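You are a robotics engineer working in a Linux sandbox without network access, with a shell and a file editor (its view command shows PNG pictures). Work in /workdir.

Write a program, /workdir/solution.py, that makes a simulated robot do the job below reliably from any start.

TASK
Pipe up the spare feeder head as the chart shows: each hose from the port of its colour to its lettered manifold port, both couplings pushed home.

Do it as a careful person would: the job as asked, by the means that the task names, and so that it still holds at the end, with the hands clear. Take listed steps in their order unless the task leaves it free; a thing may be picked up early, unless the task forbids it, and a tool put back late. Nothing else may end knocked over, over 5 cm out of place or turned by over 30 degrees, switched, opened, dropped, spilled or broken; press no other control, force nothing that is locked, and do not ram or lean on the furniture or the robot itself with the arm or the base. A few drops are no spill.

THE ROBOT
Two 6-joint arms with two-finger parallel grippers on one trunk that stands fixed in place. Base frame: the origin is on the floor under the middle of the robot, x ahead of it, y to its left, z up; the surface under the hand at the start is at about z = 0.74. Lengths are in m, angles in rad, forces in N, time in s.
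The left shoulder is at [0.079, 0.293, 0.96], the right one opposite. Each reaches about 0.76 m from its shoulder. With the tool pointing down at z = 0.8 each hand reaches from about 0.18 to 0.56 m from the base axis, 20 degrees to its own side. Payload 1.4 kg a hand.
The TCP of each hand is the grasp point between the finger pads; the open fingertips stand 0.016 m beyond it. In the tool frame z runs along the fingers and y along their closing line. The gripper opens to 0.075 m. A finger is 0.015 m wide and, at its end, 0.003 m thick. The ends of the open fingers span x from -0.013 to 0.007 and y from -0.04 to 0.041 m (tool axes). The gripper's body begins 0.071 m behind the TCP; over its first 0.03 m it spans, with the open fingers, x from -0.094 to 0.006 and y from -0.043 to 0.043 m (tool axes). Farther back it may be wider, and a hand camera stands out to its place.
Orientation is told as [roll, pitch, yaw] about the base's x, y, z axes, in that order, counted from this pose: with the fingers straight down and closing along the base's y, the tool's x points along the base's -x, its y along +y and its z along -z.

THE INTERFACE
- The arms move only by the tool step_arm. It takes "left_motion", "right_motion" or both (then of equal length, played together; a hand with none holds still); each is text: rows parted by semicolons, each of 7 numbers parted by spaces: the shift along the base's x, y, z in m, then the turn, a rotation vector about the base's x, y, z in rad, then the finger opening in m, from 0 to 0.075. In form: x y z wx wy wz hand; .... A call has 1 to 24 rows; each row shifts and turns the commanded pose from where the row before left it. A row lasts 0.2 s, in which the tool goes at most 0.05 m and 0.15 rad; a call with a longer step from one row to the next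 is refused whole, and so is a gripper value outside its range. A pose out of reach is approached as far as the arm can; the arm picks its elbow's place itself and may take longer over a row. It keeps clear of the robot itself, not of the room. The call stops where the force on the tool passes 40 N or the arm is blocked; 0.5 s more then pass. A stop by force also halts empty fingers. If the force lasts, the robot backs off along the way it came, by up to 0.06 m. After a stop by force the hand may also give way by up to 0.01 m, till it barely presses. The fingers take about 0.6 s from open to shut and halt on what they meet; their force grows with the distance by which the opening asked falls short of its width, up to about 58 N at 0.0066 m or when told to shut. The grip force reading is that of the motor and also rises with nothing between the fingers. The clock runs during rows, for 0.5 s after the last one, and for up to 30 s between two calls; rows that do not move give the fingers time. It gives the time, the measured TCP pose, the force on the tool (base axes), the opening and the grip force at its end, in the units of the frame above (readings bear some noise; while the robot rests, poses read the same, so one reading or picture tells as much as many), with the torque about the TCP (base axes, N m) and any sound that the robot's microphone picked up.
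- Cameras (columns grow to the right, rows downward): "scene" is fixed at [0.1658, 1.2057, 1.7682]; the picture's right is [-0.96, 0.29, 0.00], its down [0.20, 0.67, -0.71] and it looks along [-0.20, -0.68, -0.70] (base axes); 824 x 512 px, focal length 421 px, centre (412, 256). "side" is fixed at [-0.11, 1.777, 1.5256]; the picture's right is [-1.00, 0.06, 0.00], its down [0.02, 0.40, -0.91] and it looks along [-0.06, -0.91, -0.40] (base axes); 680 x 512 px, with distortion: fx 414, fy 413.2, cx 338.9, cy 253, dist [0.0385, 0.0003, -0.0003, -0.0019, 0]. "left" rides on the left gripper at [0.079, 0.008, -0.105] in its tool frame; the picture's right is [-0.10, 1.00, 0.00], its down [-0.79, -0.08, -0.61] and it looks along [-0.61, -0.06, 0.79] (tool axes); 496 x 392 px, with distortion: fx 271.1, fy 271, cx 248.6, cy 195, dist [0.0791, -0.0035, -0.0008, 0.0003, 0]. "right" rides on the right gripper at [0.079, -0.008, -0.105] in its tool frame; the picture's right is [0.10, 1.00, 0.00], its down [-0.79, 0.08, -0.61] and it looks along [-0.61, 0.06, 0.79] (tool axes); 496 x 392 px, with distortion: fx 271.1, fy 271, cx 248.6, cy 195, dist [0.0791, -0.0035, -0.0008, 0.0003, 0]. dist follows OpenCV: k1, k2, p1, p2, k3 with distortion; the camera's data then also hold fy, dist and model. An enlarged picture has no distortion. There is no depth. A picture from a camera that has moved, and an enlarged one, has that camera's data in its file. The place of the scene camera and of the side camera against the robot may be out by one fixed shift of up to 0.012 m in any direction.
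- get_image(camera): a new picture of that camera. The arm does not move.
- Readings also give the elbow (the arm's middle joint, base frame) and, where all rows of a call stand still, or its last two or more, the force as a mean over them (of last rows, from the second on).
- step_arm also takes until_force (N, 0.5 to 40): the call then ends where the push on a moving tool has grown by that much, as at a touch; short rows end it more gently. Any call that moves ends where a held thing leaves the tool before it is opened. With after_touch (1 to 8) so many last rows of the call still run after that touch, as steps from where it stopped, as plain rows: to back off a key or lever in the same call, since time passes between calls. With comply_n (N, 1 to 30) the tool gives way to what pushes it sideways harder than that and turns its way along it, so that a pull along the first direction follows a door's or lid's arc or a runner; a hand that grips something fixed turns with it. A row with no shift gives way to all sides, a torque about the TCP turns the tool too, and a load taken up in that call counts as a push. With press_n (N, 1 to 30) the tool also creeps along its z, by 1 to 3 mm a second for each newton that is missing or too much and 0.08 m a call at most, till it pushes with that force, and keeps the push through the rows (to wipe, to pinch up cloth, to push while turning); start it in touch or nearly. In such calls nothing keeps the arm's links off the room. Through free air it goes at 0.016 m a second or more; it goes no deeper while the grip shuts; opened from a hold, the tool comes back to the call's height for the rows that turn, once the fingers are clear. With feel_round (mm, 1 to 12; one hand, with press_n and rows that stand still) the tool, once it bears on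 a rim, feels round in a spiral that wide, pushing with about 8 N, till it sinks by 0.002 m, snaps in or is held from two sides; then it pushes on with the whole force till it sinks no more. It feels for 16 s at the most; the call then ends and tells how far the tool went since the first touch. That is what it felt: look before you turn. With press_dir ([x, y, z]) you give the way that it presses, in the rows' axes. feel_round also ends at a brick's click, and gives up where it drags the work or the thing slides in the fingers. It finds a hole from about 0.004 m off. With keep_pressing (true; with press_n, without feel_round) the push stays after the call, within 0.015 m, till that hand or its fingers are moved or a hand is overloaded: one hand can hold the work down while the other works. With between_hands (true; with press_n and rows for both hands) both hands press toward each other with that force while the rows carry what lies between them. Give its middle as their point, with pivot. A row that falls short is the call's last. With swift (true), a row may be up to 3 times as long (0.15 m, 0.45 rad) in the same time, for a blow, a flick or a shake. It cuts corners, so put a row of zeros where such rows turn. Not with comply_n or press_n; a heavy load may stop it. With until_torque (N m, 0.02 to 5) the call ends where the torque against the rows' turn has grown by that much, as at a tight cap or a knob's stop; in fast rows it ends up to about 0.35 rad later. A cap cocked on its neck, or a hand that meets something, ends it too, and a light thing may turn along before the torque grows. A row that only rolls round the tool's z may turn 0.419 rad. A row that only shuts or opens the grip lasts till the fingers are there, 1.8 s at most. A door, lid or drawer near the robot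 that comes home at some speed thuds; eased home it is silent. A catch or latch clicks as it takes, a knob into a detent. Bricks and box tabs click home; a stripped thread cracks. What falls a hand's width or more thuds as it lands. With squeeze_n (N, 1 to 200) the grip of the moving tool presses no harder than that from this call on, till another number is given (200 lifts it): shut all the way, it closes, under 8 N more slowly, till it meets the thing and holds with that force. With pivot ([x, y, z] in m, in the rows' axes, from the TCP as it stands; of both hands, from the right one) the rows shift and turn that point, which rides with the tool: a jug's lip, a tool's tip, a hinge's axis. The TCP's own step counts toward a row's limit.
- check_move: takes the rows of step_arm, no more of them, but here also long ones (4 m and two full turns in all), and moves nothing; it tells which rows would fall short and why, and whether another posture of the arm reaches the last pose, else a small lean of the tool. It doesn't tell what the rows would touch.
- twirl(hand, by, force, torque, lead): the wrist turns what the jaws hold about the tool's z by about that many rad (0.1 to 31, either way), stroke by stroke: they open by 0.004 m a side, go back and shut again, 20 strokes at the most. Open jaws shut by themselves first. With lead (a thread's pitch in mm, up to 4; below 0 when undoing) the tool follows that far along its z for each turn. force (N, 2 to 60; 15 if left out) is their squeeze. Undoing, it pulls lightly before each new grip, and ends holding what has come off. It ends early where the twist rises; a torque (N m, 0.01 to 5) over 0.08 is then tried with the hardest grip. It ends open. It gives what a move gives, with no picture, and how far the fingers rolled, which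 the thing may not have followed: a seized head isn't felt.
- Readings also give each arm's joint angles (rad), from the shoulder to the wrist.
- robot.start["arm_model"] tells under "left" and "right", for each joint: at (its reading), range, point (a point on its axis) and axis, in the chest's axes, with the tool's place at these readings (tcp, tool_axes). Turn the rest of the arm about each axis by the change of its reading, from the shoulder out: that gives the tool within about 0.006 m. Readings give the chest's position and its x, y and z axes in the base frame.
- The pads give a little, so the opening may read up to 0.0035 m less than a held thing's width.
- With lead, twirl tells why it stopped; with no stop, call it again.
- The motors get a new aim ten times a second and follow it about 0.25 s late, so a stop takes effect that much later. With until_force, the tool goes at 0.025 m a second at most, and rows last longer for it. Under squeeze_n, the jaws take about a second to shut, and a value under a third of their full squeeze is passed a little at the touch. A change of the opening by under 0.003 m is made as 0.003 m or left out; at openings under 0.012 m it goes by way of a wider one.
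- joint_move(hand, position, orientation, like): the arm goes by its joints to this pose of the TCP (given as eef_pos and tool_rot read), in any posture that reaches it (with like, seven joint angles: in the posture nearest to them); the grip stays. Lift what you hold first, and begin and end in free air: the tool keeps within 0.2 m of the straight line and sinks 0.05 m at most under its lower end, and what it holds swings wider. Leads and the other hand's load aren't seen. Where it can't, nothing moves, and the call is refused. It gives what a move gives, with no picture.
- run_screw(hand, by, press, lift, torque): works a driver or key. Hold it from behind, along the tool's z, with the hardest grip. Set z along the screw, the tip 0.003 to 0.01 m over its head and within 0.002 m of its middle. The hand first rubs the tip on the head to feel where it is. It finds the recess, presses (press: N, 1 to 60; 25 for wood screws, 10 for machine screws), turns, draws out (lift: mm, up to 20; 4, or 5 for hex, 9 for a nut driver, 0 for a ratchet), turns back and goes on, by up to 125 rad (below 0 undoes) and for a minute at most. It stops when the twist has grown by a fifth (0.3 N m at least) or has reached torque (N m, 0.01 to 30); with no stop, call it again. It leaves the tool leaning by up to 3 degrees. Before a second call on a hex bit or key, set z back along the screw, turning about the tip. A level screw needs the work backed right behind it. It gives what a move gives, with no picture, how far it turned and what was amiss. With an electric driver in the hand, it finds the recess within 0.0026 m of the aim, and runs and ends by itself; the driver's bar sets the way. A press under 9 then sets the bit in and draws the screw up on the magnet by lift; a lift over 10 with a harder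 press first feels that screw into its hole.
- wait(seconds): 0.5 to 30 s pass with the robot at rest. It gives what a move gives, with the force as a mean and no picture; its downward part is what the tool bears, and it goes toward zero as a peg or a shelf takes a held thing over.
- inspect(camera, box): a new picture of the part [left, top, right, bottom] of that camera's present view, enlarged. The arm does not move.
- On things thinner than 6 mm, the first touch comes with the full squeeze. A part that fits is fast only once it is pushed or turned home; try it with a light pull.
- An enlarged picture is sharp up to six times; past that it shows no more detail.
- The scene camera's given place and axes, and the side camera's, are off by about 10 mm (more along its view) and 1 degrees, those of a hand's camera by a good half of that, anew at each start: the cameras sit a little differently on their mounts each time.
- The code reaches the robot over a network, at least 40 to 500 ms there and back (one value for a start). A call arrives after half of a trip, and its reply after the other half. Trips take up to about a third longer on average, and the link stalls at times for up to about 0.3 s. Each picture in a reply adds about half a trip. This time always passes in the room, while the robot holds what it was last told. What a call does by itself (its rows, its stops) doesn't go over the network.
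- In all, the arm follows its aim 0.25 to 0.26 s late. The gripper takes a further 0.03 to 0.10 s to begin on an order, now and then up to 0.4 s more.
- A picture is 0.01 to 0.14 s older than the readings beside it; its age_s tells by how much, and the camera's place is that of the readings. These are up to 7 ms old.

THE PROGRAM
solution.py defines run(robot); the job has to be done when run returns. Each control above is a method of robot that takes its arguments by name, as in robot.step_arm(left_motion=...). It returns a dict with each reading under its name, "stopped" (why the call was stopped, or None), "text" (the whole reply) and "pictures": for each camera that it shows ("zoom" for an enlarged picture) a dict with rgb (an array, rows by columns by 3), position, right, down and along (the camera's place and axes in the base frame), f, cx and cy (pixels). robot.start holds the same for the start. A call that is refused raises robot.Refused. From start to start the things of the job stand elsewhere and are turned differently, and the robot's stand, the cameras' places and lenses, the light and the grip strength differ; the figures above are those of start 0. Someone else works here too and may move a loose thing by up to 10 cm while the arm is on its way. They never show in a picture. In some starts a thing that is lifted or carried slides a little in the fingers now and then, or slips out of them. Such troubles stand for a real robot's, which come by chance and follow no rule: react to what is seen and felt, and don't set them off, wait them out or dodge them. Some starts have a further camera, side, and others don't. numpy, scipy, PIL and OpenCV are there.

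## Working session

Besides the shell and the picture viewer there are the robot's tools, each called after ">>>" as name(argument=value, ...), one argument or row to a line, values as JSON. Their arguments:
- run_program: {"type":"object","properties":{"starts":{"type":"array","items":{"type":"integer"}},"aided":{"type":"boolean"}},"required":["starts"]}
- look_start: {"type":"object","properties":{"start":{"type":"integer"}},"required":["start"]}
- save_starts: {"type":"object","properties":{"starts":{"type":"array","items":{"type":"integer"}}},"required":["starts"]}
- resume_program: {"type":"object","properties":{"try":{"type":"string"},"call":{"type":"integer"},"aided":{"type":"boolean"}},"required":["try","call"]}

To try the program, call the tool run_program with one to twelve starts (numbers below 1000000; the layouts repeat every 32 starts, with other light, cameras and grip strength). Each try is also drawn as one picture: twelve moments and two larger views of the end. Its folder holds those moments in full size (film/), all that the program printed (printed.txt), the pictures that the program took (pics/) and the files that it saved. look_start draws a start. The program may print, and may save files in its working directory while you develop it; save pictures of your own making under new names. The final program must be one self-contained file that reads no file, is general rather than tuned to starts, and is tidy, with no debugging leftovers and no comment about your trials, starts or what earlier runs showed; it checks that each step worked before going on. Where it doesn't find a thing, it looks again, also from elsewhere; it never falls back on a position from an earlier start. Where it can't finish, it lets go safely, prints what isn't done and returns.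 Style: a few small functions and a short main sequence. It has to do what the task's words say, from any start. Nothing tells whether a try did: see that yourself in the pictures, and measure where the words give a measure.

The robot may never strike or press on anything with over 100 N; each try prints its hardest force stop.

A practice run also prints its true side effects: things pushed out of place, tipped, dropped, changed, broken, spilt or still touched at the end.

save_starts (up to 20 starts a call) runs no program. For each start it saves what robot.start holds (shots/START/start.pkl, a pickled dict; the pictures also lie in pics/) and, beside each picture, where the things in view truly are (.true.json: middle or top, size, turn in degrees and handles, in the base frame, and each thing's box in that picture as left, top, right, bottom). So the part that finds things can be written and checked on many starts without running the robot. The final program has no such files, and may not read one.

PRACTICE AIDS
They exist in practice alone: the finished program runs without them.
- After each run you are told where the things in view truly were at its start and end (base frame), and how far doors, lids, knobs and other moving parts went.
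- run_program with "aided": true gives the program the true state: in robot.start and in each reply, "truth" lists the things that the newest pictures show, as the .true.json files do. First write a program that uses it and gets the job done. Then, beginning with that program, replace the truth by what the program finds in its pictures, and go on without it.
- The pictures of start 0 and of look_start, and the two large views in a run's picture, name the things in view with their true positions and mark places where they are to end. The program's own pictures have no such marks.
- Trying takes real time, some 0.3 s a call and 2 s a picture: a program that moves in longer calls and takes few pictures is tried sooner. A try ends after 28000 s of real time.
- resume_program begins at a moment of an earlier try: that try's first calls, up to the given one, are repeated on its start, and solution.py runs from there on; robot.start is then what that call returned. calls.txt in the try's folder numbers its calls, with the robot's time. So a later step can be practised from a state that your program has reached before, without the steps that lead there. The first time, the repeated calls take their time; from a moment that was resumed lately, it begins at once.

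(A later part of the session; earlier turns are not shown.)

View /workdir/v/a.png

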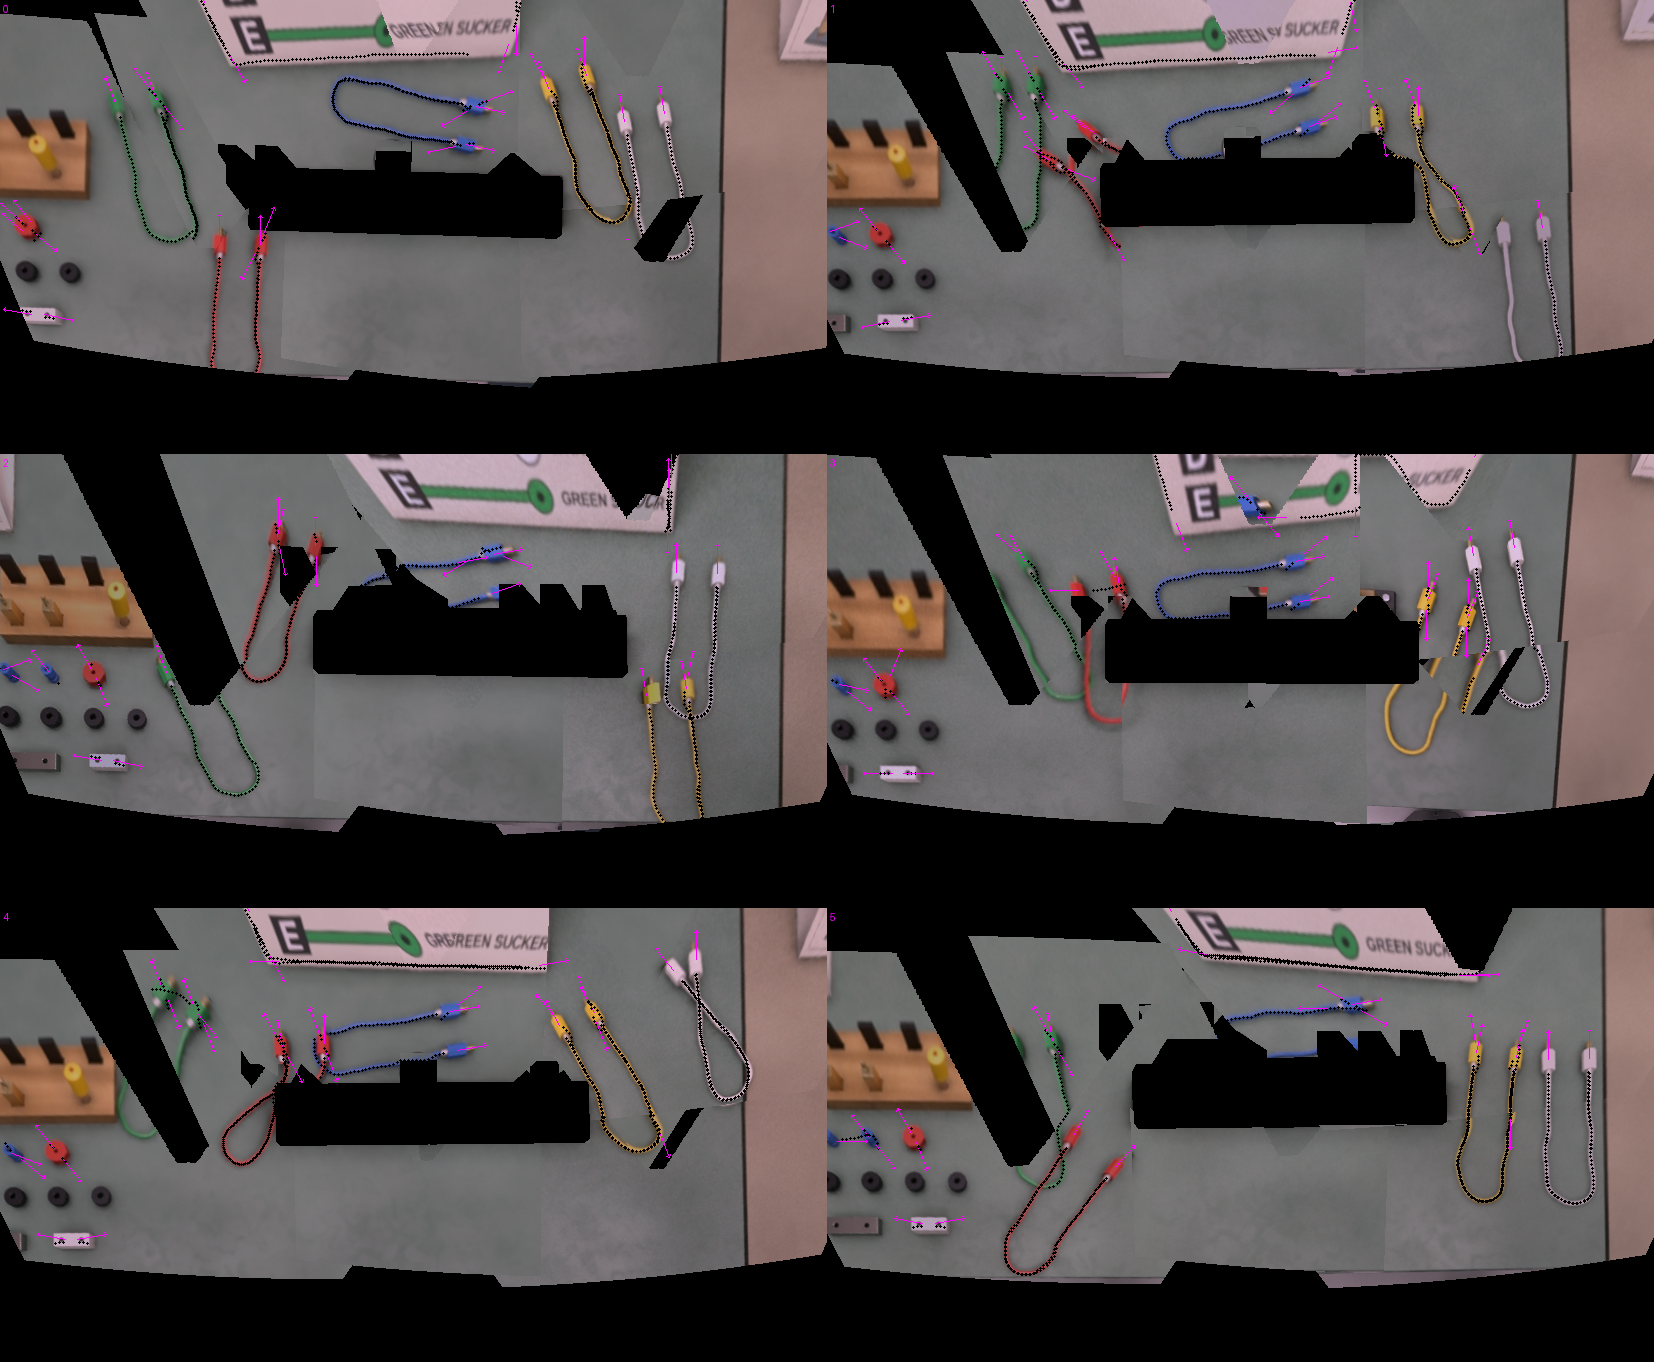

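```bash
cd /workdir && ls && cat build.sh && wc -l src/*.py *.py && cat src/p1_core.py
```

```text
F14.pkl
F21.pkl
F8.pkl
G14.pkl
G21.pkl
G8.pkl
ba.py
ba14.pkl
ba21.pkl
ba8.pkl
build.sh
devbase.py
exp.py
exp_cal.py
fit1.py
fit2.py
geo1.py
geo2.py
kin.py
lg.py
mont.py
off.py
pics
replay.txt
rp.py
runs
shots
solution.py
src
start0
t1.py
t10.py
t11.py
t2.py
t3.py
t4.py
t5.py
t6.py
t7.py
t8.py
t9.py
v
cat src/p*.py exp_cal.py exp.py src/dev.py > solution.py; python -c "import ast;ast.parse(open('solution.py').read())"
   43 src/dev.py
  209 src/p1_core.py
  158 src/p2_head.py
  130 src/p3_see.py
   83 ba.py
   16 devbase.py
   37 exp.py
   39 exp_cal.py
   32 fit1.py
   26 fit2.py
   48 geo1.py
   32 geo2.py
   35 kin.py
   35 lg.py
   17 mont.py
   10 off.py
   40 rp.py
  485 solution.py
   16 t1.py
   24 t10.py
   22 t11.py
   26 t2.py
    8 t3.py
   26 t4.py
   11 t5.py
   20 t6.py
   35 t7.py
   21 t8.py
   16 t9.py
 1700 total
"""Pipe up the feeder head: five hoses, each from its coloured port to its lettered port."""
import cv2
import numpy as np
from scipy.optimize import least_squares
from scipy.spatial.transform import Rotation

BENCH = 0.74
UP = np.array([0.0, 0.0, 1.0])
FINGERS_DOWN = np.diag([-1.0, 1.0, -1.0])
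WIDE = 0.075

# The head, in its own frame: origin in the middle manifold port, x into the ports, y to the left.
PORT_Y = np.array([185, 140, 90, 45, 0, -45, -90, -140, -185, -230]) / 1000
PORT_HEIGHT = 0.040
MANIFOLD = [2, 3, 4, 5, 6]


# ---------------------------------------------------------------- geometry

def turn(vector):
    return cv2.Rodrigues(np.asarray(vector, float))[0]


def turn_between(start, end):
    return Rotation.from_matrix(end @ start.T).as_rotvec()


def unit(vector):
    return vector / np.linalg.norm(vector, axis=-1, keepdims=True)


def frame(point, axes=np.eye(3)):
    pose = np.eye(4)
    pose[:3, :3], pose[:3, 3] = axes, point
    return pose


def place(pose, points):
    return np.asarray(points) @ pose[:3, :3].T + pose[:3, 3]


def nudge(six):
    """The pose for a shift and a rotation vector."""
    return frame(six[:3], turn(six[3:6]))


def change(start, end):
    """The shift and the rotation vector, in base axes, from one pose to another."""
    return np.r_[end[:3, 3] - start[:3, 3], turn_between(start[:3, :3], end[:3, :3])]


def rows_for(six, pace):
    count = int(max(np.linalg.norm(six[:3]) / pace, np.linalg.norm(six[3:]) / 0.14)) + 1
    return [six / count] * count


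def shifted(pose, by):
    return frame(by) @ pose


def hand_axes(yaw, tilt):
    """Fingers down, leant forward by tilt, then turned about the vertical by yaw."""
    return turn(UP * yaw) @ turn([0, -tilt, 0]) @ FINGERS_DOWN


def grid(us, vs):
    """Points (u, v, 0), with u along the rows and v along the columns."""
    u, v = np.meshgrid(us, vs, indexing="ij")
    return np.dstack([u, v, np.zeros_like(u)])


# ---------------------------------------------------------------- arms and cameras

class Arm:
    """One arm. Poses are true ones: the calibrated joint offsets are applied to the readings."""
    JOINTS = [0, 1, 3, 4, 5, 6]

    def __init__(self, robot, side):
        self.robot, self.side = robot, side
        model, chest = robot.start["arm_model"][side], np.array(robot.start["chest position"])
        self.rest, self.limits, self.points, axes = (
            np.array(model[key])[self.JOINTS] for key in ("at", "range", "point", "axis"))
        self.points, self.axes = self.points + chest, unit(axes)
        self.tool = frame(chest + model["tcp"], Rotation.from_matrix(np.transpose(model["tool_axes"])).as_matrix())
        self.offsets, self.mount, self.play_angle = np.zeros(6), np.zeros(6), 0.0
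        self.grip = WIDE
        self.take(robot.start)

    def take(self, reply):
        self.reply = reply
        self.joints = np.array(reply[self.side + "_joint angles"])[self.JOINTS]
        self.read = frame(reply[self.side + "_eef_pos"],
                          Rotation.from_euler("xyz", reply[self.side + "_tool_rot"]).as_matrix() @ FINGERS_DOWN)
        self.width = reply[self.side + "_width"]
        self.force = np.array(reply[self.side + "_force"])

    def chain(self, joints):
        """The tool's pose, and a point on each joint's axis with that axis."""
        pose, points, axes = np.eye(4), [], []
        for point, axis, angle in zip(self.points, self.axes, joints - self.rest):
            points.append(place(pose, point))
            axes.append(pose[:3, :3] @ axis)
            spin = turn(axis * angle)
            pose = pose @ frame(point - spin @ point, spin)
        return pose @ self.tool, np.array(points), np.array(axes)

    def correction(self, joints):
        """What takes a pose as read at these joint angles to the true one."""
        read, points, axes = self.chain(joints)
        weight = np.cross(place(read, [-0.035, 0, -0.13]) - points[4], -UP) @ axes[4]
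        slack = np.eye(6)[4] * self.play_angle * np.tanh(weight / 0.004)
        return self.chain(joints + self.offsets + slack)[0] @ np.linalg.inv(read)

    @property
    def pose(self):
        return self.correction(self.joints) @ self.read

    def solve(self, pose, margin=0.05):
        """Joint readings that give this true pose, or None."""
        low, high = self.limits[:, 0] + margin, self.limits[:, 1] - margin
        low[2] = max(low[2], 0.5)
        away = pose[:3, 3] - self.points[0]
        joints = np.array([np.arctan2(away[1], away[0]) * self.axes[0, 2], 0.6, 1.5, 0.8, 1.57, 0.0])
        for _ in range(30):
            now, points, axes = self.chain(joints + self.offsets)
            miss = np.r_[pose[:3, 3] - now[:3, 3], 0.2 * turn_between(now[:3, :3], pose[:3, :3])]
            if np.linalg.norm(miss) < 1e-4:
                return joints
            slope = np.vstack([np.cross(axes, now[:3, 3] - points).T, 0.2 * axes.T])
            step = np.linalg.solve(slope.T @ slope + 1e-4 * np.eye(6), slope.T @ miss)
            joints = np.clip(joints + step * min(1, 0.7 / np.abs(step).max()), low, high)
        return None

    def reading_for(self, pose):
        joints = self.solve(pose, margin=0.0)
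        return np.linalg.inv(self.correction(self.joints if joints is None else joints)) @ pose

    def play(self, rows, **options):
        """Run rows of a shift and a turn each. False if they were stopped."""
        for first in range(0, len(rows), 24):
            text = ";".join(" ".join("%.5f" % v for v in (*row, self.grip)) for row in rows[first:first + 24])
            self.take(self.robot.step_arm(**{self.side + "_motion": text}, **options))
            if self.reply["stopped"]:
                return False
        return True

    def move(self, *poses, pace=0.045, rest=1, **options):
        """Go through these poses in straight lines, at pace metres a row."""
        rows, last = [], self.read
        for goal in map(self.reading_for, poses):
            rows += rows_for(change(last, goal), pace)
            last = goal
        return self.play(rows + [np.zeros(6)] * rest, **options)

    def set_grip(self, width, **options):
        self.grip = width
        self.play([np.zeros(6)] * 2, **options)

    def look(self, box=None):
        if box is None:
            return Shot(self, self.robot.get_image(camera=self.side)["pictures"][self.side])
        box = [int(v) for v in box]
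        return Shot(self, self.robot.inspect(camera=self.side, box=box)["pictures"]["zoom"])


class Shot:
    """A picture of a hand camera."""

    def __init__(self, arm, picture):
        self.arm, self.joints, self.tool_read = arm, arm.joints, arm.read
        self.rgb = picture["rgb"]
        self.focal = np.array([picture["f"], picture.get("fy", picture["f"])])
        self.centre = np.array([picture["cx"], picture["cy"]])
        self.dist = np.array(picture.get("dist", np.zeros(5)), float)
        axes = np.transpose([picture["right"], picture["down"], picture["along"]])
        self.read = frame(picture["position"], Rotation.from_matrix(axes).as_matrix())
        self.update()

    def update(self):
        correction = self.arm.correction(self.joints)
        self.pose, self.tool = correction @ self.read @ nudge(self.arm.mount), correction @ self.tool_read

    @property
    def eye(self):
        return self.pose[:3, 3]

    def pixels(self, points, pose=None):
        local = place(np.linalg.inv(self.pose if pose is None else pose), points)
        depth = np.maximum(local[..., 2], 1e-3)
        x, y = local[..., 0] / depth, local[..., 1] / depth
        k1, k2, p1, p2, k3 = self.dist
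        r2 = np.minimum(x * x + y * y, 4)
        gain = 1 + r2 * (k1 + r2 * (k2 + r2 * k3))
        return np.stack([x * gain + 2 * p1 * x * y + p2 * (r2 + 2 * x * x),
                         y * gain + 2 * p2 * x * y + p1 * (r2 + 2 * y * y)], -1) * self.focal + self.centre

    def on_level(self, pixels, height):
        """Where the rays of these pixels meet a level plane."""
        flat = (np.reshape(pixels, (-1, 1, 2)) - self.centre) / self.focal
        flat = cv2.undistortPoints(flat, np.eye(3), self.dist).reshape(-1, 2)
        rays = np.c_[flat, np.ones(len(flat))] @ self.pose[:3, :3].T
        return self.eye + rays * (height - self.eye[2]) / rays[:, 2:]

    def sample(self, points, image=None):
        """The image's values where a grid of points shows; zero outside it."""
        at = self.pixels(points).astype(np.float32)
        image = self.rgb.astype(np.float32) if image is None else image
        return cv2.remap(image, at[..., 0], at[..., 1], cv2.INTER_LINEAR)
```

```bash
cd /workdir && cat src/p2_head.py && cat src/dev.py
```

```text
# ---------------------------------------------------------------- the head, and calibration on it

FACE_STEP = 0.0005


def face_points(head, ys, zs):
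    """A grid on the face of the head that holds the ports."""
    return place(head, grid(zs, ys)[..., ::-1])


def disc(radius):
    """A round kernel with a soft edge; the radius is in pixels."""
    span = np.arange(-15, 16)
    return np.clip(radius + 0.5 - np.hypot(*np.meshgrid(span, span)), 0, 1).astype(np.float32)


def holes(shot, head, ys, zs):
    """Pixels of the dark, round holes that show in this part of the head's face."""
    light = shot.sample(face_points(head, ys, zs)).max(axis=2)
    core, rim = disc(0.0046 / FACE_STEP), disc(0.007 / FACE_STEP)
    match = cv2.filter2D(light, -1, (rim - core) / (rim - core).sum() - core / core.sum())
    soft = cv2.GaussianBlur(light, (0, 0), 1.5)
    peaks = (match == cv2.dilate(match, np.ones((21, 21)))) & (match > 4)
    angles = np.linspace(0, 2 * np.pi, 24, endpoint=False)
    circle = np.array([np.cos(angles), np.sin(angles)]) / FACE_STEP
    found = []
    for row, col in np.argwhere(peaks[20:-20, 20:-20]) + 20:
        def around(radius):
            return soft[tuple(np.rint(circle * radius + [[row], [col]]).astype(int))]
        if around(0.009).min() < 1.45 * around(0.002).max() + 4 or around(0.009).max() > 1.6 * around(0.009).min():
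            continue
        fine = [(a - c) / (2 * (a - 2 * b + c)) * FACE_STEP
                for a, b, c in (match[row - 1:row + 2, col], match[row, col - 1:col + 2])]
        found.append(shot.pixels(place(head, [0, ys[col] + fine[1], zs[row] + fine[0]])))
    return np.reshape(found, (-1, 2))


def ports(head):
    return place(head, np.outer(PORT_Y, [0, 1, 0]))


def ring_colours(shot, spots, radius):
    """The colour on a circle round each of these points of the head's face."""
    angles = np.linspace(0, 2 * np.pi, 24, endpoint=False)
    return np.median(shot.sample(spots[:, None] + radius * np.c_[0 * angles, np.cos(angles), np.sin(angles)]), axis=1)


def match_row(shot, pixels):
    """Match holes to the row of ports: the head's pose, and the pixel of each port that shows."""
    if len(pixels) < 4:
        return None, {}
    spots = shot.on_level(pixels, BENCH + PORT_HEIGHT)
    ring, beyond = ring_colours(shot, spots, 0.013), ring_colours(shot, spots, 0.0175)
    ringed = np.linalg.norm(ring - beyond, axis=1) > 0.12 * np.linalg.norm(beyond, axis=1)
    unlike = np.isin(np.arange(len(PORT_Y)), MANIFOLD)[:, None] == ringed
    spots = spots[:, 0] + 1j * spots[:, 1]
    best, answer = 0, (None, {})
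    first, second = np.triu_indices(len(PORT_Y), 1)
    for a in spots:
        for b in spots[spots.imag < a.imag]:
            along = (a - b) / (PORT_Y[first] - PORT_Y[second])
            for k in np.flatnonzero((abs(abs(along) - 1) < 0.2) & (abs(along.real) < 0.5)):
                middle = a - along[k] * PORT_Y[first[k]]
                gaps = abs((middle + along[k] * PORT_Y)[:, None] - spots) + unlike
                score = np.exp(-(gaps.min(axis=1) / 0.008) ** 2).sum()
                if score > best:
                    head = frame([middle.real, middle.imag, BENCH + PORT_HEIGHT], turn(UP * np.angle(along[k] / 1j)))
                    seen = {i: pixels[gap.argmin()] for i, gap in enumerate(gaps) if gap.min() < 0.012}
                    best, answer = score, (head, seen)
    return answer if 0 < len(set(answer[1]) & set(MANIFOLD)) < len(answer[1]) else (None, {})


def search_head(shot):
    """Look for the row of ports anywhere in the picture."""
    pixels = []
    for ahead in (0.14, 0.18, 0.22, 0.27, 0.33):
        wall = frame([shot.eye[0] + ahead, shot.eye[1], BENCH + PORT_HEIGHT])
        for pixel in holes(shot, wall, np.arange(-0.36, 0.36, FACE_STEP), np.arange(-0.09, 0.08, FACE_STEP)):
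            if all(np.linalg.norm(pixel - other) > 4 for other in pixels):
                pixels.append(pixel)
    return match_row(shot, np.array(pixels))


def ports_near(shot, head, within):
    """The pixel of each port that shows within this distance of where it is expected."""
    span = np.arange(-within - 0.011, within + 0.011, FACE_STEP)
    seen = {}
    for index, point in enumerate(ports(head)):
        pixels = holes(shot, head, span + PORT_Y[index], span)
        if len(pixels) == 1:
            seen[index] = pixels[0]
    return seen


# The corners of the open fingertips that stand out farthest in the hand's picture, in tool axes.
TIP_CORNERS = np.array([[0.0065, -0.0391, 0.0148], [0.0065, 0.0391, 0.0148]])


def fingertip_pixels(opened, shut):
    """The two open fingertips, from two pictures of the same place; None if they don't stand out."""
    ratio = np.divide(*(cv2.GaussianBlur(shot.rgb.max(axis=2) + np.float32(1), (0, 0), 0.8) for shot in (opened, shut)))
    ratio /= np.median(ratio)
    cover = np.clip((0.95 - ratio) / (0.95 - np.percentile(ratio, 3)), 0, 1)
    _, labels, sizes, _ = cv2.connectedComponentsWithStats(
        cv2.morphologyEx(np.uint8(cover > 0.45), cv2.MORPH_OPEN, np.ones((3, 3))))
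    tips = []
    for label in 1 + np.argsort(sizes[1:, cv2.CC_STAT_AREA])[-2:]:
        rows, cols = np.nonzero(labels == label)
        top = max(rows.min(), 3)
        col = cols[rows < top + 4].mean()
        tips.append([col, top + 2.5 - cover[top - 3:top + 3, int(col):int(col) + 2].mean(axis=1).sum()])
    tips, expected = np.array(sorted(tips)), opened.pixels(place(opened.tool_read, TIP_CORNERS), opened.read)
    return tips if len(tips) == 2 and np.abs(tips - expected).max() < 0.2 * opened.focal[0] else None


def weights(shot, points):
    """Whitens the misses of these points' pixels, given that each joint has a little play."""
    _, pivots, axes = shot.arm.chain(shot.joints)
    base = shot.pixels(points)
    slopes = np.array([(shot.pixels(points - 1e-4 * np.cross(axis, points - pivot)) - base).ravel() / 1e-4
                       for pivot, axis in zip(pivots, axes)])
    slopes *= np.radians([0.1, 0.1, 0.1, 0.15, 0.2, 0.15])[:, None]
    return np.linalg.inv(np.linalg.cholesky(slopes.T @ slopes + np.eye(base.size) * (0.001 * shot.focal[0]) ** 2))


class Calibration:
    """Fits the head's pose, and each arm's joint offsets and camera mount, to what was seen."""
    SPREAD = np.r_[np.radians([1, 1, 1, 2, 2, 2]), 0.005, 0.005, 0.009, np.radians([0.5, 0.5, 0.5, 0.3])]

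    def __init__(self, arms):
        self.arms, self.head = arms, None
        self.sightings, self.tips = [], []

    def add(self, shot, seen):
        self.sightings.append((shot, list(seen), np.array(list(seen.values())),
                               weights(shot, ports(self.head)[list(seen)])))
        self.fit()

    def misfit(self, values):
        self.head = frame(values[:3], turn(UP * values[3]))
        errors = values[4:].reshape(len(self.arms), -1)
        for arm, error in zip(self.arms, errors):
            arm.offsets, arm.mount, arm.play_angle = error[:6], error[6:12], error[12]
        misses = [(errors / self.SPREAD).ravel(), [(values[2] - BENCH - PORT_HEIGHT) / 0.0004]]
        for shot, indices, pixels, weight in self.sightings:
            shot.update()
            misses.append(weight @ (shot.pixels(ports(self.head)[indices]) - pixels).ravel())
        for shot, pixels in self.tips:
            miss = shot.pixels(place(shot.tool_read, TIP_CORNERS), shot.read @ nudge(shot.arm.mount)) - pixels
            misses.append(miss.ravel() / shot.focal[0] / 0.001)
        return np.concatenate(misses)

    def fit(self):
        start = np.r_[self.head[:3, 3], turn_between(np.eye(3), self.head[:3, :3])[2],
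                      np.ravel([np.r_[arm.offsets, arm.mount, arm.play_angle] for arm in self.arms])]
        self.misfit(least_squares(self.misfit, start, loss="soft_l1", f_scale=2.0, x_scale=0.01, max_nfev=12).x)



# ================= DEV ONLY
import pickle as _pk, time as _tm, traceback as _tb, os as _os
np.set_printoptions(precision=4, suppress=True, linewidth=200)
_LOG = []
_LAST = {}
def dbg(*a):
    with open('dbg.txt', 'a') as f: print('[%d]' % len(_LOG), *a, file=f)
def _unpack(y):
    x = dict(y); x['pictures'] = {c: {**p, 'rgb': cv2.imdecode(np.frombuffer(p['png'], np.uint8), 1)} for c, p in y.get('pictures', {}).items()}
    return x
def _pack(x):
    y = dict(x); y['pictures'] = {c: {**{a: b for a, b in p.items() if a != 'rgb'}, 'png': cv2.imencode('.png', np.ascontiguousarray(p['rgb']))[1].tobytes()} for c, p in x.get('pictures', {}).items()}
    return y
class _Rec:
    def __init__(s, r):
        s._r = r; s.start = r.start; s.Refused = r.Refused; s.old = []
        if r.start.get('time', 1) > 0.01:
            name, n = open('/workdir/replay.txt').read().split()
            st, L = _pk.load(open('/workdir/runs/%s/log.pkl' % name, 'rb'))
            s.start = _unpack(st); s.old = L[:int(n)]
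            dbg('replay', name, n, r.start.get('time'), s.old[-1][2].get('time'))
        _LAST.update(s.start)
    def __getattr__(s, n):
        def call(**k):
            if len(_LOG) < len(s.old):
                e = s.old[len(_LOG)]
                if e[0] != n: raise RuntimeError('replay diverged at %d: %s vs %s' % (len(_LOG) + 1, e[0], n))
                if e[1] != k: dbg('replay args differ')
                _LOG.append(e); x = _unpack(e[2])
            else:
                x = getattr(s._r, n)(**k); _LOG.append((n, k, _pack(x)))
            _LAST.update(x); return x
        return call
_run = run
def run(robot):
    r = _Rec(robot); t = _tm.time(); c = _tm.process_time()
    try: _run(r)
    except Exception: dbg(_tb.format_exc()); print(_tb.format_exc()[-600:])
    finally:
        _pk.dump((_pack(r.start), _LOG), open('log.pkl', 'wb'))
        dbg('real %.0f cpu %.0f' % (_tm.time() - t, _tm.process_time() - c))
```

```bash
cd /workdir && cat src/p3_see.py exp_cal.py exp.py && cat lg.py rp.py off.py
```

```text
# ---------------------------------------------------------------- hoses and couplings

# Hue in degrees and saturation of each colour, after dividing by the bench's own colour.
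HUES = {"red": (0, 1.1), "yellow": (43, 0.72), "green": (136, 0.52), "blue": (-133, 0.7)}
COLOURS = [*HUES, "white"]

# A coupling's frame has its origin in the shoulder that meets the port, and x along the stem.
STEM, BODY, FERRULE, HALF_WIDTH = 0.014, 0.028, 0.008, 0.008
HOSE_LENGTH, HOSE_RADIUS = 0.43, 0.0033
OCTAGON = np.array([[x, np.cos(a), np.sin(a)] for x in (0, -1) for a in np.radians(np.arange(22.5, 360, 45))])
BODY_CORNERS = OCTAGON * [BODY, HALF_WIDTH / 0.924, HALF_WIDTH / 0.924]

# Boxes in the head's frame: base plate, port blocks, the things on top of them.
HEAD_BOXES = np.array([[[-0.012, -0.255, -0.04], [0.075, 0.21, -0.03]], [[0, -0.25, -0.04], [0.05, 0.205, 0.026]],
                       [[0.03, -0.02, 0], [0.076, 0.02, 0.045]]]
                      + [[[0.012, y - 0.012, 0], [0.062, y + 0.012, 0.052]] for y in np.delete(PORT_Y, MANIFOLD)])
SHUT_FINGERS = np.array([[0.009, y * half, z] for y in (-1, 1) for half, z in ((0.005, 0.019), (0.03, -0.058))])


def box_corners(box):
    return np.array(np.meshgrid(*np.transpose(box))).reshape(3, -1).T


def share(colour, image):
    """How much of this colour each pixel holds, from 0 to 1. In the image the bench is (1, 1, 1)."""
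    light = image.mean(axis=-1) + 0.03
    red, green, blue = np.moveaxis(image, -1, 0) / light
    chroma = (2 * red - green - blue) / 6 ** 0.5 + 1j * (green - blue) / 2 ** 0.5
    if colour == "bench":
        return np.float32((abs(chroma) < 0.09) & (abs(light - 0.9) < 0.35))
    if colour == "white":
        return np.float32(np.clip((light - 1.1) / 0.4, 0, 1) * np.clip((0.3 - abs(chroma)) / 0.12, 0, 1))
    hue, full = HUES[colour]
    chroma = chroma * np.exp(-1j * np.radians(hue))
    return np.float32(np.clip(1.4 * (chroma.real - 1.8 * abs(chroma.imag)) / full - 0.1, 0, 1))


def fill_hull(image, points, value):
    cv2.fillConvexPoly(image, cv2.convexHull(np.int32(np.rint(np.clip(points, -9999, 9999)))), value)


def bench_colour(shot, tint):
    """The colour of the bare bench in this picture: its known tint, as bright as it shows here."""
    pixels = shot.rgb[:len(shot.rgb) // 2:3, ::3].reshape(-1, 3) / tint
    light = pixels.mean(axis=1)
    plain = np.linalg.norm(pixels - light[:, None], axis=1) < 0.055 * light
    return np.float32(tint * np.median(light[plain] if plain.mean() > 0.05 else light))


class BenchMap:
    """The bench from above, put together from the best view of each spot."""
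    STEP, CORNER = 0.0015, np.array([0.12, -0.44])
    POINTS = grid(np.arange(0.12, 0.80, STEP), np.arange(-0.44, 0.80, STEP)) + UP * (BENCH + 0.006)

    def __init__(self, boxes):
        self.boxes = boxes
        self.image = np.ones(self.POINTS.shape, np.float32)
        self.quality = np.zeros(self.POINTS.shape[:2], np.float32)

    def cells(self, points):
        return ((np.asarray(points)[..., :2] - self.CORNER) / self.STEP)[..., ::-1]

    def at(self, layer, points):
        cells = np.float32(self.cells(points))
        return cv2.remap(layer, cells.reshape(-1, cells.shape[-2], 2), None, cv2.INTER_LINEAR).reshape(cells.shape[:-1])

    def add(self, shot, tint):
        """Take in a picture made with the fingers shut."""
        free = np.ones(shot.rgb.shape[:2], np.float32)
        fingers = shot.pixels(place(shot.tool, SHUT_FINGERS))
        fill_hull(free, fingers, 0)
        free[int(fingers[:, 1].max()) - 12:] = 0
        rays = shot.eye - self.POINTS
        quality = np.float32((shot.sample(self.POINTS, free) > 0.99) * rays[..., 2] / (rays ** 2).sum(axis=2) ** 1.5)
        for corners in self.boxes:
            stretch = (shot.eye[2] - self.POINTS[0, 0, 2]) / np.maximum(shot.eye[2] - corners[:, 2:], 0.01)
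            fill_hull(quality, self.cells(shot.eye + (corners - shot.eye) * stretch), 0)
        better = quality > self.quality
        self.image[better] = (shot.sample(self.POINTS) / bench_colour(shot, tint))[better]
        self.quality[better] = quality[better]

    def layer(self, colour):
        """Where this colour shows with bare bench round it."""
        known = np.float32(self.quality > 0)
        ground = cv2.blur(share("bench", self.image) * known, (33, 33)) > 0.3 * cv2.blur(known, (33, 33))
        return share(colour, self.image) * ground

    def couplings(self, colour):
        """Poses of the couplings of this colour, the clearest first."""
        layer, span = self.layer(colour), np.arange(-24, 25) * self.STEP
        scores = []
        for yaw in np.radians(np.arange(0, 360, 10)):
            along, across, _ = np.abs(np.moveaxis(local := grid(span, span) @ turn(UP * yaw), -1, 0))
            body = (along < 0.012) & (across < 0.007)
            beside = (along < 0.016) & (abs(across - 0.016) < 0.004)
            ahead = (abs(local[..., 0] - 0.029) < 0.006) & (across < 0.01)
            hose = (abs(local[..., 0] + 0.031) < 0.005) & (across < 0.004)
            kernel = body / body.sum() - 0.6 * beside / beside.sum() - 0.3 * ahead / ahead.sum() + 0.3 * hose / hose.sum()
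            scores.append(cv2.filter2D(layer, -1, np.float32(kernel)))
        thick = cv2.dilate(cv2.erode(cv2.blur(layer, (3, 3)), np.uint8(disc(3.2) > 0.5)), np.ones((5, 5))) > 0.45
        best, found = np.max(scores, axis=0) * thick, []
        while best.max() > 0.6 and len(found) < 8:
            row, col = np.unravel_index(best.argmax(), best.shape)
            yaw = np.radians(10 * np.argmax([score[row, col] for score in scores]))
            centre = np.r_[self.POINTS[row, col, :2], BENCH + HALF_WIDTH]
            pose = frame(centre, turn(UP * yaw)) @ frame([BODY / 2, 0, 0])
            cv2.circle(best, (int(col), int(row)), 10, 0, -1)
            hose = self.follow(layer, pose)
            dbg('cand', colour, centre, np.degrees(yaw).round(), scores[round(np.degrees(yaw) / 10)][row, col], len(hose))
            found.append((pose, hose))
        return found

    def follow(self, layer, coupling):
        """Points 6 mm apart along the hose that leaves this coupling."""
        point, heading = complex(*place(coupling, [-BODY - FERRULE, 0, 0])[:2]), -complex(*coupling[:2, 0])
        bends = np.radians(np.arange(-36, 37, 3))
        paths, best = [(0.0, heading, [point])], (0.0, [point])
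        for _ in range(round(HOSE_LENGTH / 0.006)):
            headings = np.outer([path[1] for path in paths], np.exp(1j * bends))
            ends = np.array([path[2][-1] for path in paths])[:, None] + 0.006 * headings
            gain = self.at(layer, np.dstack([ends.real, ends.imag])) - 0.3 - 1.2 * bends ** 2
            scores = np.array([path[0] for path in paths])[:, None] + gain
            order = np.transpose(np.unravel_index(np.argsort(-scores, axis=None)[:60], scores.shape))
            paths = [(scores[i, k], headings[i, k], paths[i][2] + [ends[i, k]]) for i, k in order]
            if paths[0][0] > best[0]:
                best = paths[0][0], paths[0][2]
            if paths[0][0] < best[0] - 2.0:
                break
        return np.c_[np.real(best[1]), np.imag(best[1]), np.full(len(best[1]), BENCH + HOSE_RADIUS)]

def view_of(target, distance, yaw, tilt, roll=0):
    """A pose from which the target shows in the open part of the picture, above the fingertips."""
    axes = hand_axes(np.radians(yaw), np.radians(tilt)) @ turn(UP * np.radians(roll))
    return frame(target - axes @ (np.array([-0.33, 0, 0.94]) * distance + [0.079, 0, -0.105]), axes)

def home(arm): return frame([0.22, 0.50 if arm.side=='left' else -0.46, 1.0], hand_axes(0.7 if arm.side=='left' else -0.7, 0.1))

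def calibrate(arms):
    cal = Calibration(arms)
    left, right = arms
    right.move(home(right))
    for arm in arms:
        arm.grip = WIDE
        y = 0.16 if arm is left else 0.02
        arm.move(frame([0.29, y, 0.95], hand_axes(0, 0.1)), frame([0.29, y, 0.87], hand_axes(0, 0)), rest=2)
        opened = arm.look([115, 50, 385, 215])
        arm.set_grip(0.0)
        tips = fingertip_pixels(opened, arm.look([115, 50, 385, 215])); dbg('tips', tips is not None)
        if tips is not None: cal.tips.append((opened, tips))
        if arm is left:
            arm.move(frame([0.32, 0.19, 0.95], hand_axes(0, 0.44)))
            shot = arm.look()
            cal.head, seen = search_head(shot); dbg('head', cal.head[:3, 3], list(seen))
            cal.add(shot, seen)
        views = [(0.08,.22,0,38,0), (0,.28,0,35,45), (-.1,.28,-25,35,-50), (-.15,.22,0,33,0)] if arm is left else \
                [(-.15,.30,10,25,0), (-.18,.22,0,38,0), (-.18,.28,10,35,45), (-.18,.28,10,35,-45)]
        for y, d, yaw, tilt, roll in views:
            pose = view_of(place(cal.head, [0, y, 0]), d, yaw, tilt, roll)
            if arm.solve(pose) is None: dbg('no reach', y, d, yaw, tilt); continue
            ok = arm.move(pose)
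            shot = arm.look()
            head, seen = search_head(shot)
            if len(seen) >= 4:
                cal.add(shot, seen)
            dbg(arm.side, ok, list(seen), cal.head[:3, 3])
        cal.survey(arm)
        arm.move(home(arm))
    return cal

def zoom_at(arm, sh, point, half):
    sh.joints, sh.tool_read0 = arm.joints, sh.tool_read
    cam = arm.correction(arm.joints) @ arm.read @ np.linalg.inv(sh.tool_read) @ sh.read @ nudge(arm.mount)
    u, v = sh.pixels(np.array(point), cam)
    return arm.look([max(0, u - half), max(0, v - half * .8), min(496, u + half), min(392, v + half * .8)])

def survey(cal, arm):
    C = cal.head[1, 3]
    spots = [(.31, C, 0), (.50, C, 15), (.50, .50, 15), (.31, .52, 0)] if arm.side == 'left' else [(.49, -.17, 15), (.31, -.19, 0)]
    for x, y, tilt in spots:
        pose = frame([x, y, 0.98], hand_axes(0, np.radians(tilt)))
        if arm.solve(pose) is None: dbg('no reach', x, y); continue
        arm.move(pose); sh = arm.look(); dbg('survey')
    things = arm.robot.get_image(camera='scene')['truth']
    n = 0
    for t in things:
        if 'coupling' in t['name'] and (t['centre'][1] > -0.04) == (arm.side == 'left'):
            p = np.array(t['centre']); n += 1
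            if n % 2: continue
            yaw = (t['yaw'] + 90 + 180) % 360 - 180
            if 'blue' in t['name']: options = [(.26, -20, 15), (.28, -20, 25), (.3, -20, 30)]
            else: options = [(.19, yaw, 30), (.22, yaw, 30), (.25, yaw / 2, 30), (.28, 0, 35)]
            for d, a, tilt in options:
                pose = view_of(p, d, a, tilt)
                if arm.solve(pose) is not None:
                    top = lambda q: frame([q[0, 3] * .9, q[1, 3], 0.92], q[:3, :3])
                    arm.move(top(arm.pose), top(pose), pose)
                    zoom_at(arm, copy.copy(sh), p, 75); dbg('close', t['name'], t['centre'], t['yaw'], d, pose[:3, 3])
                    break
    arm.move(frame([arm.pose[0, 3] * .9, arm.pose[1, 3], 0.95], arm.pose[:3, :3]))
import copy
Calibration.survey = survey

def run(robot):
    arms = left, right = [Arm(robot, 'left'), Arm(robot, 'right')]
    cal = calibrate(arms)
import pickle,glob,json,types,numpy as np,cv2
from mont import mont
np.set_printoptions(precision=4,suppress=True,linewidth=200)
def full(d):
    d=str(d)
    g=glob.glob(f'runs/{d}')or glob.glob(f'runs/{d}_*'); return g[0]
def load(d):
    d=full(d)
    st,L=pickle.load(open(f'{d}/log.pkl','rb'))
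    if 'pictures' not in st:
        F=sorted([f for f in glob.glob(f'{d}/pics/*.png') if not f.split('/')[-1].startswith('000')],key=lambda f:int(f.split('/')[-1].split('_')[0]));i=0
        for n,k,r in L:
            for c,p in r['pictures'].items(): p['file']=F[i];i+=1
    return st,L
def img(p): return cv2.imread(p['file'])[...,::-1].copy() if 'file' in p else cv2.imdecode(np.frombuffer(p['png'],np.uint8),1)
def pics(d,lo=0,hi=10**6):
    return [(i+1,p) for i,(n,k,r) in enumerate(load(d)[1]) for p in r['pictures'].values() if lo<=i+1<=hi]
def show(d,lo=0,hi=10**6,cols=4,scale=1,only=None,out='v/a.png'):
    P=[p for p in pics(d,lo,hi) if only is None or p[0] in only];mont([img(f) for i,f in P],out,cols,scale,labels=[i for i,f in P])
def shots(d,G,cal=None):
    "yield (call number, Shot, reply) ; G = namespace with Arm, Shot"
    st,L=load(d);rb=types.SimpleNamespace(start=st);A={h:G['Arm'](rb,h) for h in ('left','right')}
    if cal:
        for a,(o,m) in zip(A.values(),cal): a.offsets,a.mount=o,m
    for i,(n,k,r) in enumerate(L):
        if 'left_eef_pos' in r:
            for a in A.values(): a.take(r)
        for p in r['pictures'].values():
            if k.get('camera') in A:
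                s=G['Shot'](A[k['camera']],{**p,'rgb':img(p)});s.width=A[k['camera']].width
                yield i+1,s,r
if __name__=='__main__':
    import sys
    a=sys.argv
    show(a[1],int(a[2]),int(a[3]),int(a[4]) if len(a)>4 else 4,float(a[5]) if len(a)>5 else 0.8)
"""offline replay: runs solution code against a log; keeps all Shots by call number"""
import pickle,numpy as np,cv2,glob,os,sys
from lg import full
from mont import mont
np.set_printoptions(precision=4,suppress=True,linewidth=200)
class End(BaseException): pass
def replay(d,upto=None,src=None,quiet=True):
    d=full(d);st,L=pickle.load(open(d+'/log.pkl','rb'))
    code=open(src or d+'/solution.py').read()
    code=code[:code.index('# ================= DEV ONLY')]
    G={};log=[];last={}
    def un(y):
        x=dict(y);x['pictures']={c:{**p,'rgb':cv2.imdecode(np.frombuffer(p['png'],np.uint8),1)} for c,p in y.get('pictures',{}).items()};return x
    class R:
        start=un(st)
        class Refused(Exception): pass
        def __getattr__(s,n):
            def call(**k):
                if len(log)>=(upto or len(L)): raise End()
                e=L[len(log)]
                if e[0]!=n: print('diverged',len(log)+1,e[0],n); raise End()
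                log.append(e);x=un(e[2]);last.update(x);return x
            return call
    import pickle as _pk
    G.update(dbg=(lambda *a:None) if quiet else (lambda *a:print('[%d]'%len(log),*a)),_LAST=last,_LOG=log,_pk=_pk)
    exec(compile(code,d+'/solution.py','exec'),G)
    S={};keep={}
    for cname in ('Calibration','Job'):
        if cname in G:
            def wrap(cname=cname,old=G[cname].__init__):
                def init(s,*a,**k): keep[cname]=s;old(s,*a,**k)
                return init
            G[cname].__init__=wrap()
    old=G['Shot'].__init__
    def init(s,*a,**k): old(s,*a,**k);S[len(log)]=s;s.truth=log[-1][2].get('truth');s.width=s.arm.width
    G['Shot'].__init__=init
    try: G['run'](R())
    except End: pass
    G['Shot'].__init__=old
    return G,S,keep,L
import pickle,numpy as np,cv2,glob,time
from mont import mont
np.set_printoptions(precision=3,suppress=True,linewidth=200)
def code(): return ''.join(open(f).read() for f in sorted(glob.glob('src/p*.py')))
def dbg(*a): pass
def mk(G,v):
    s=G['Shot'].__new__(G['Shot']);s.__dict__.update(v);return s
def data(G,d):
    head,sv,cl,tr,rest=pickle.load(open('v/d%d.pkl'%d,'rb'))
    return head,[mk(G,v) for v in sv],[mk(G,v) for v in cl],tr,[mk(G,v) for v in rest]
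```

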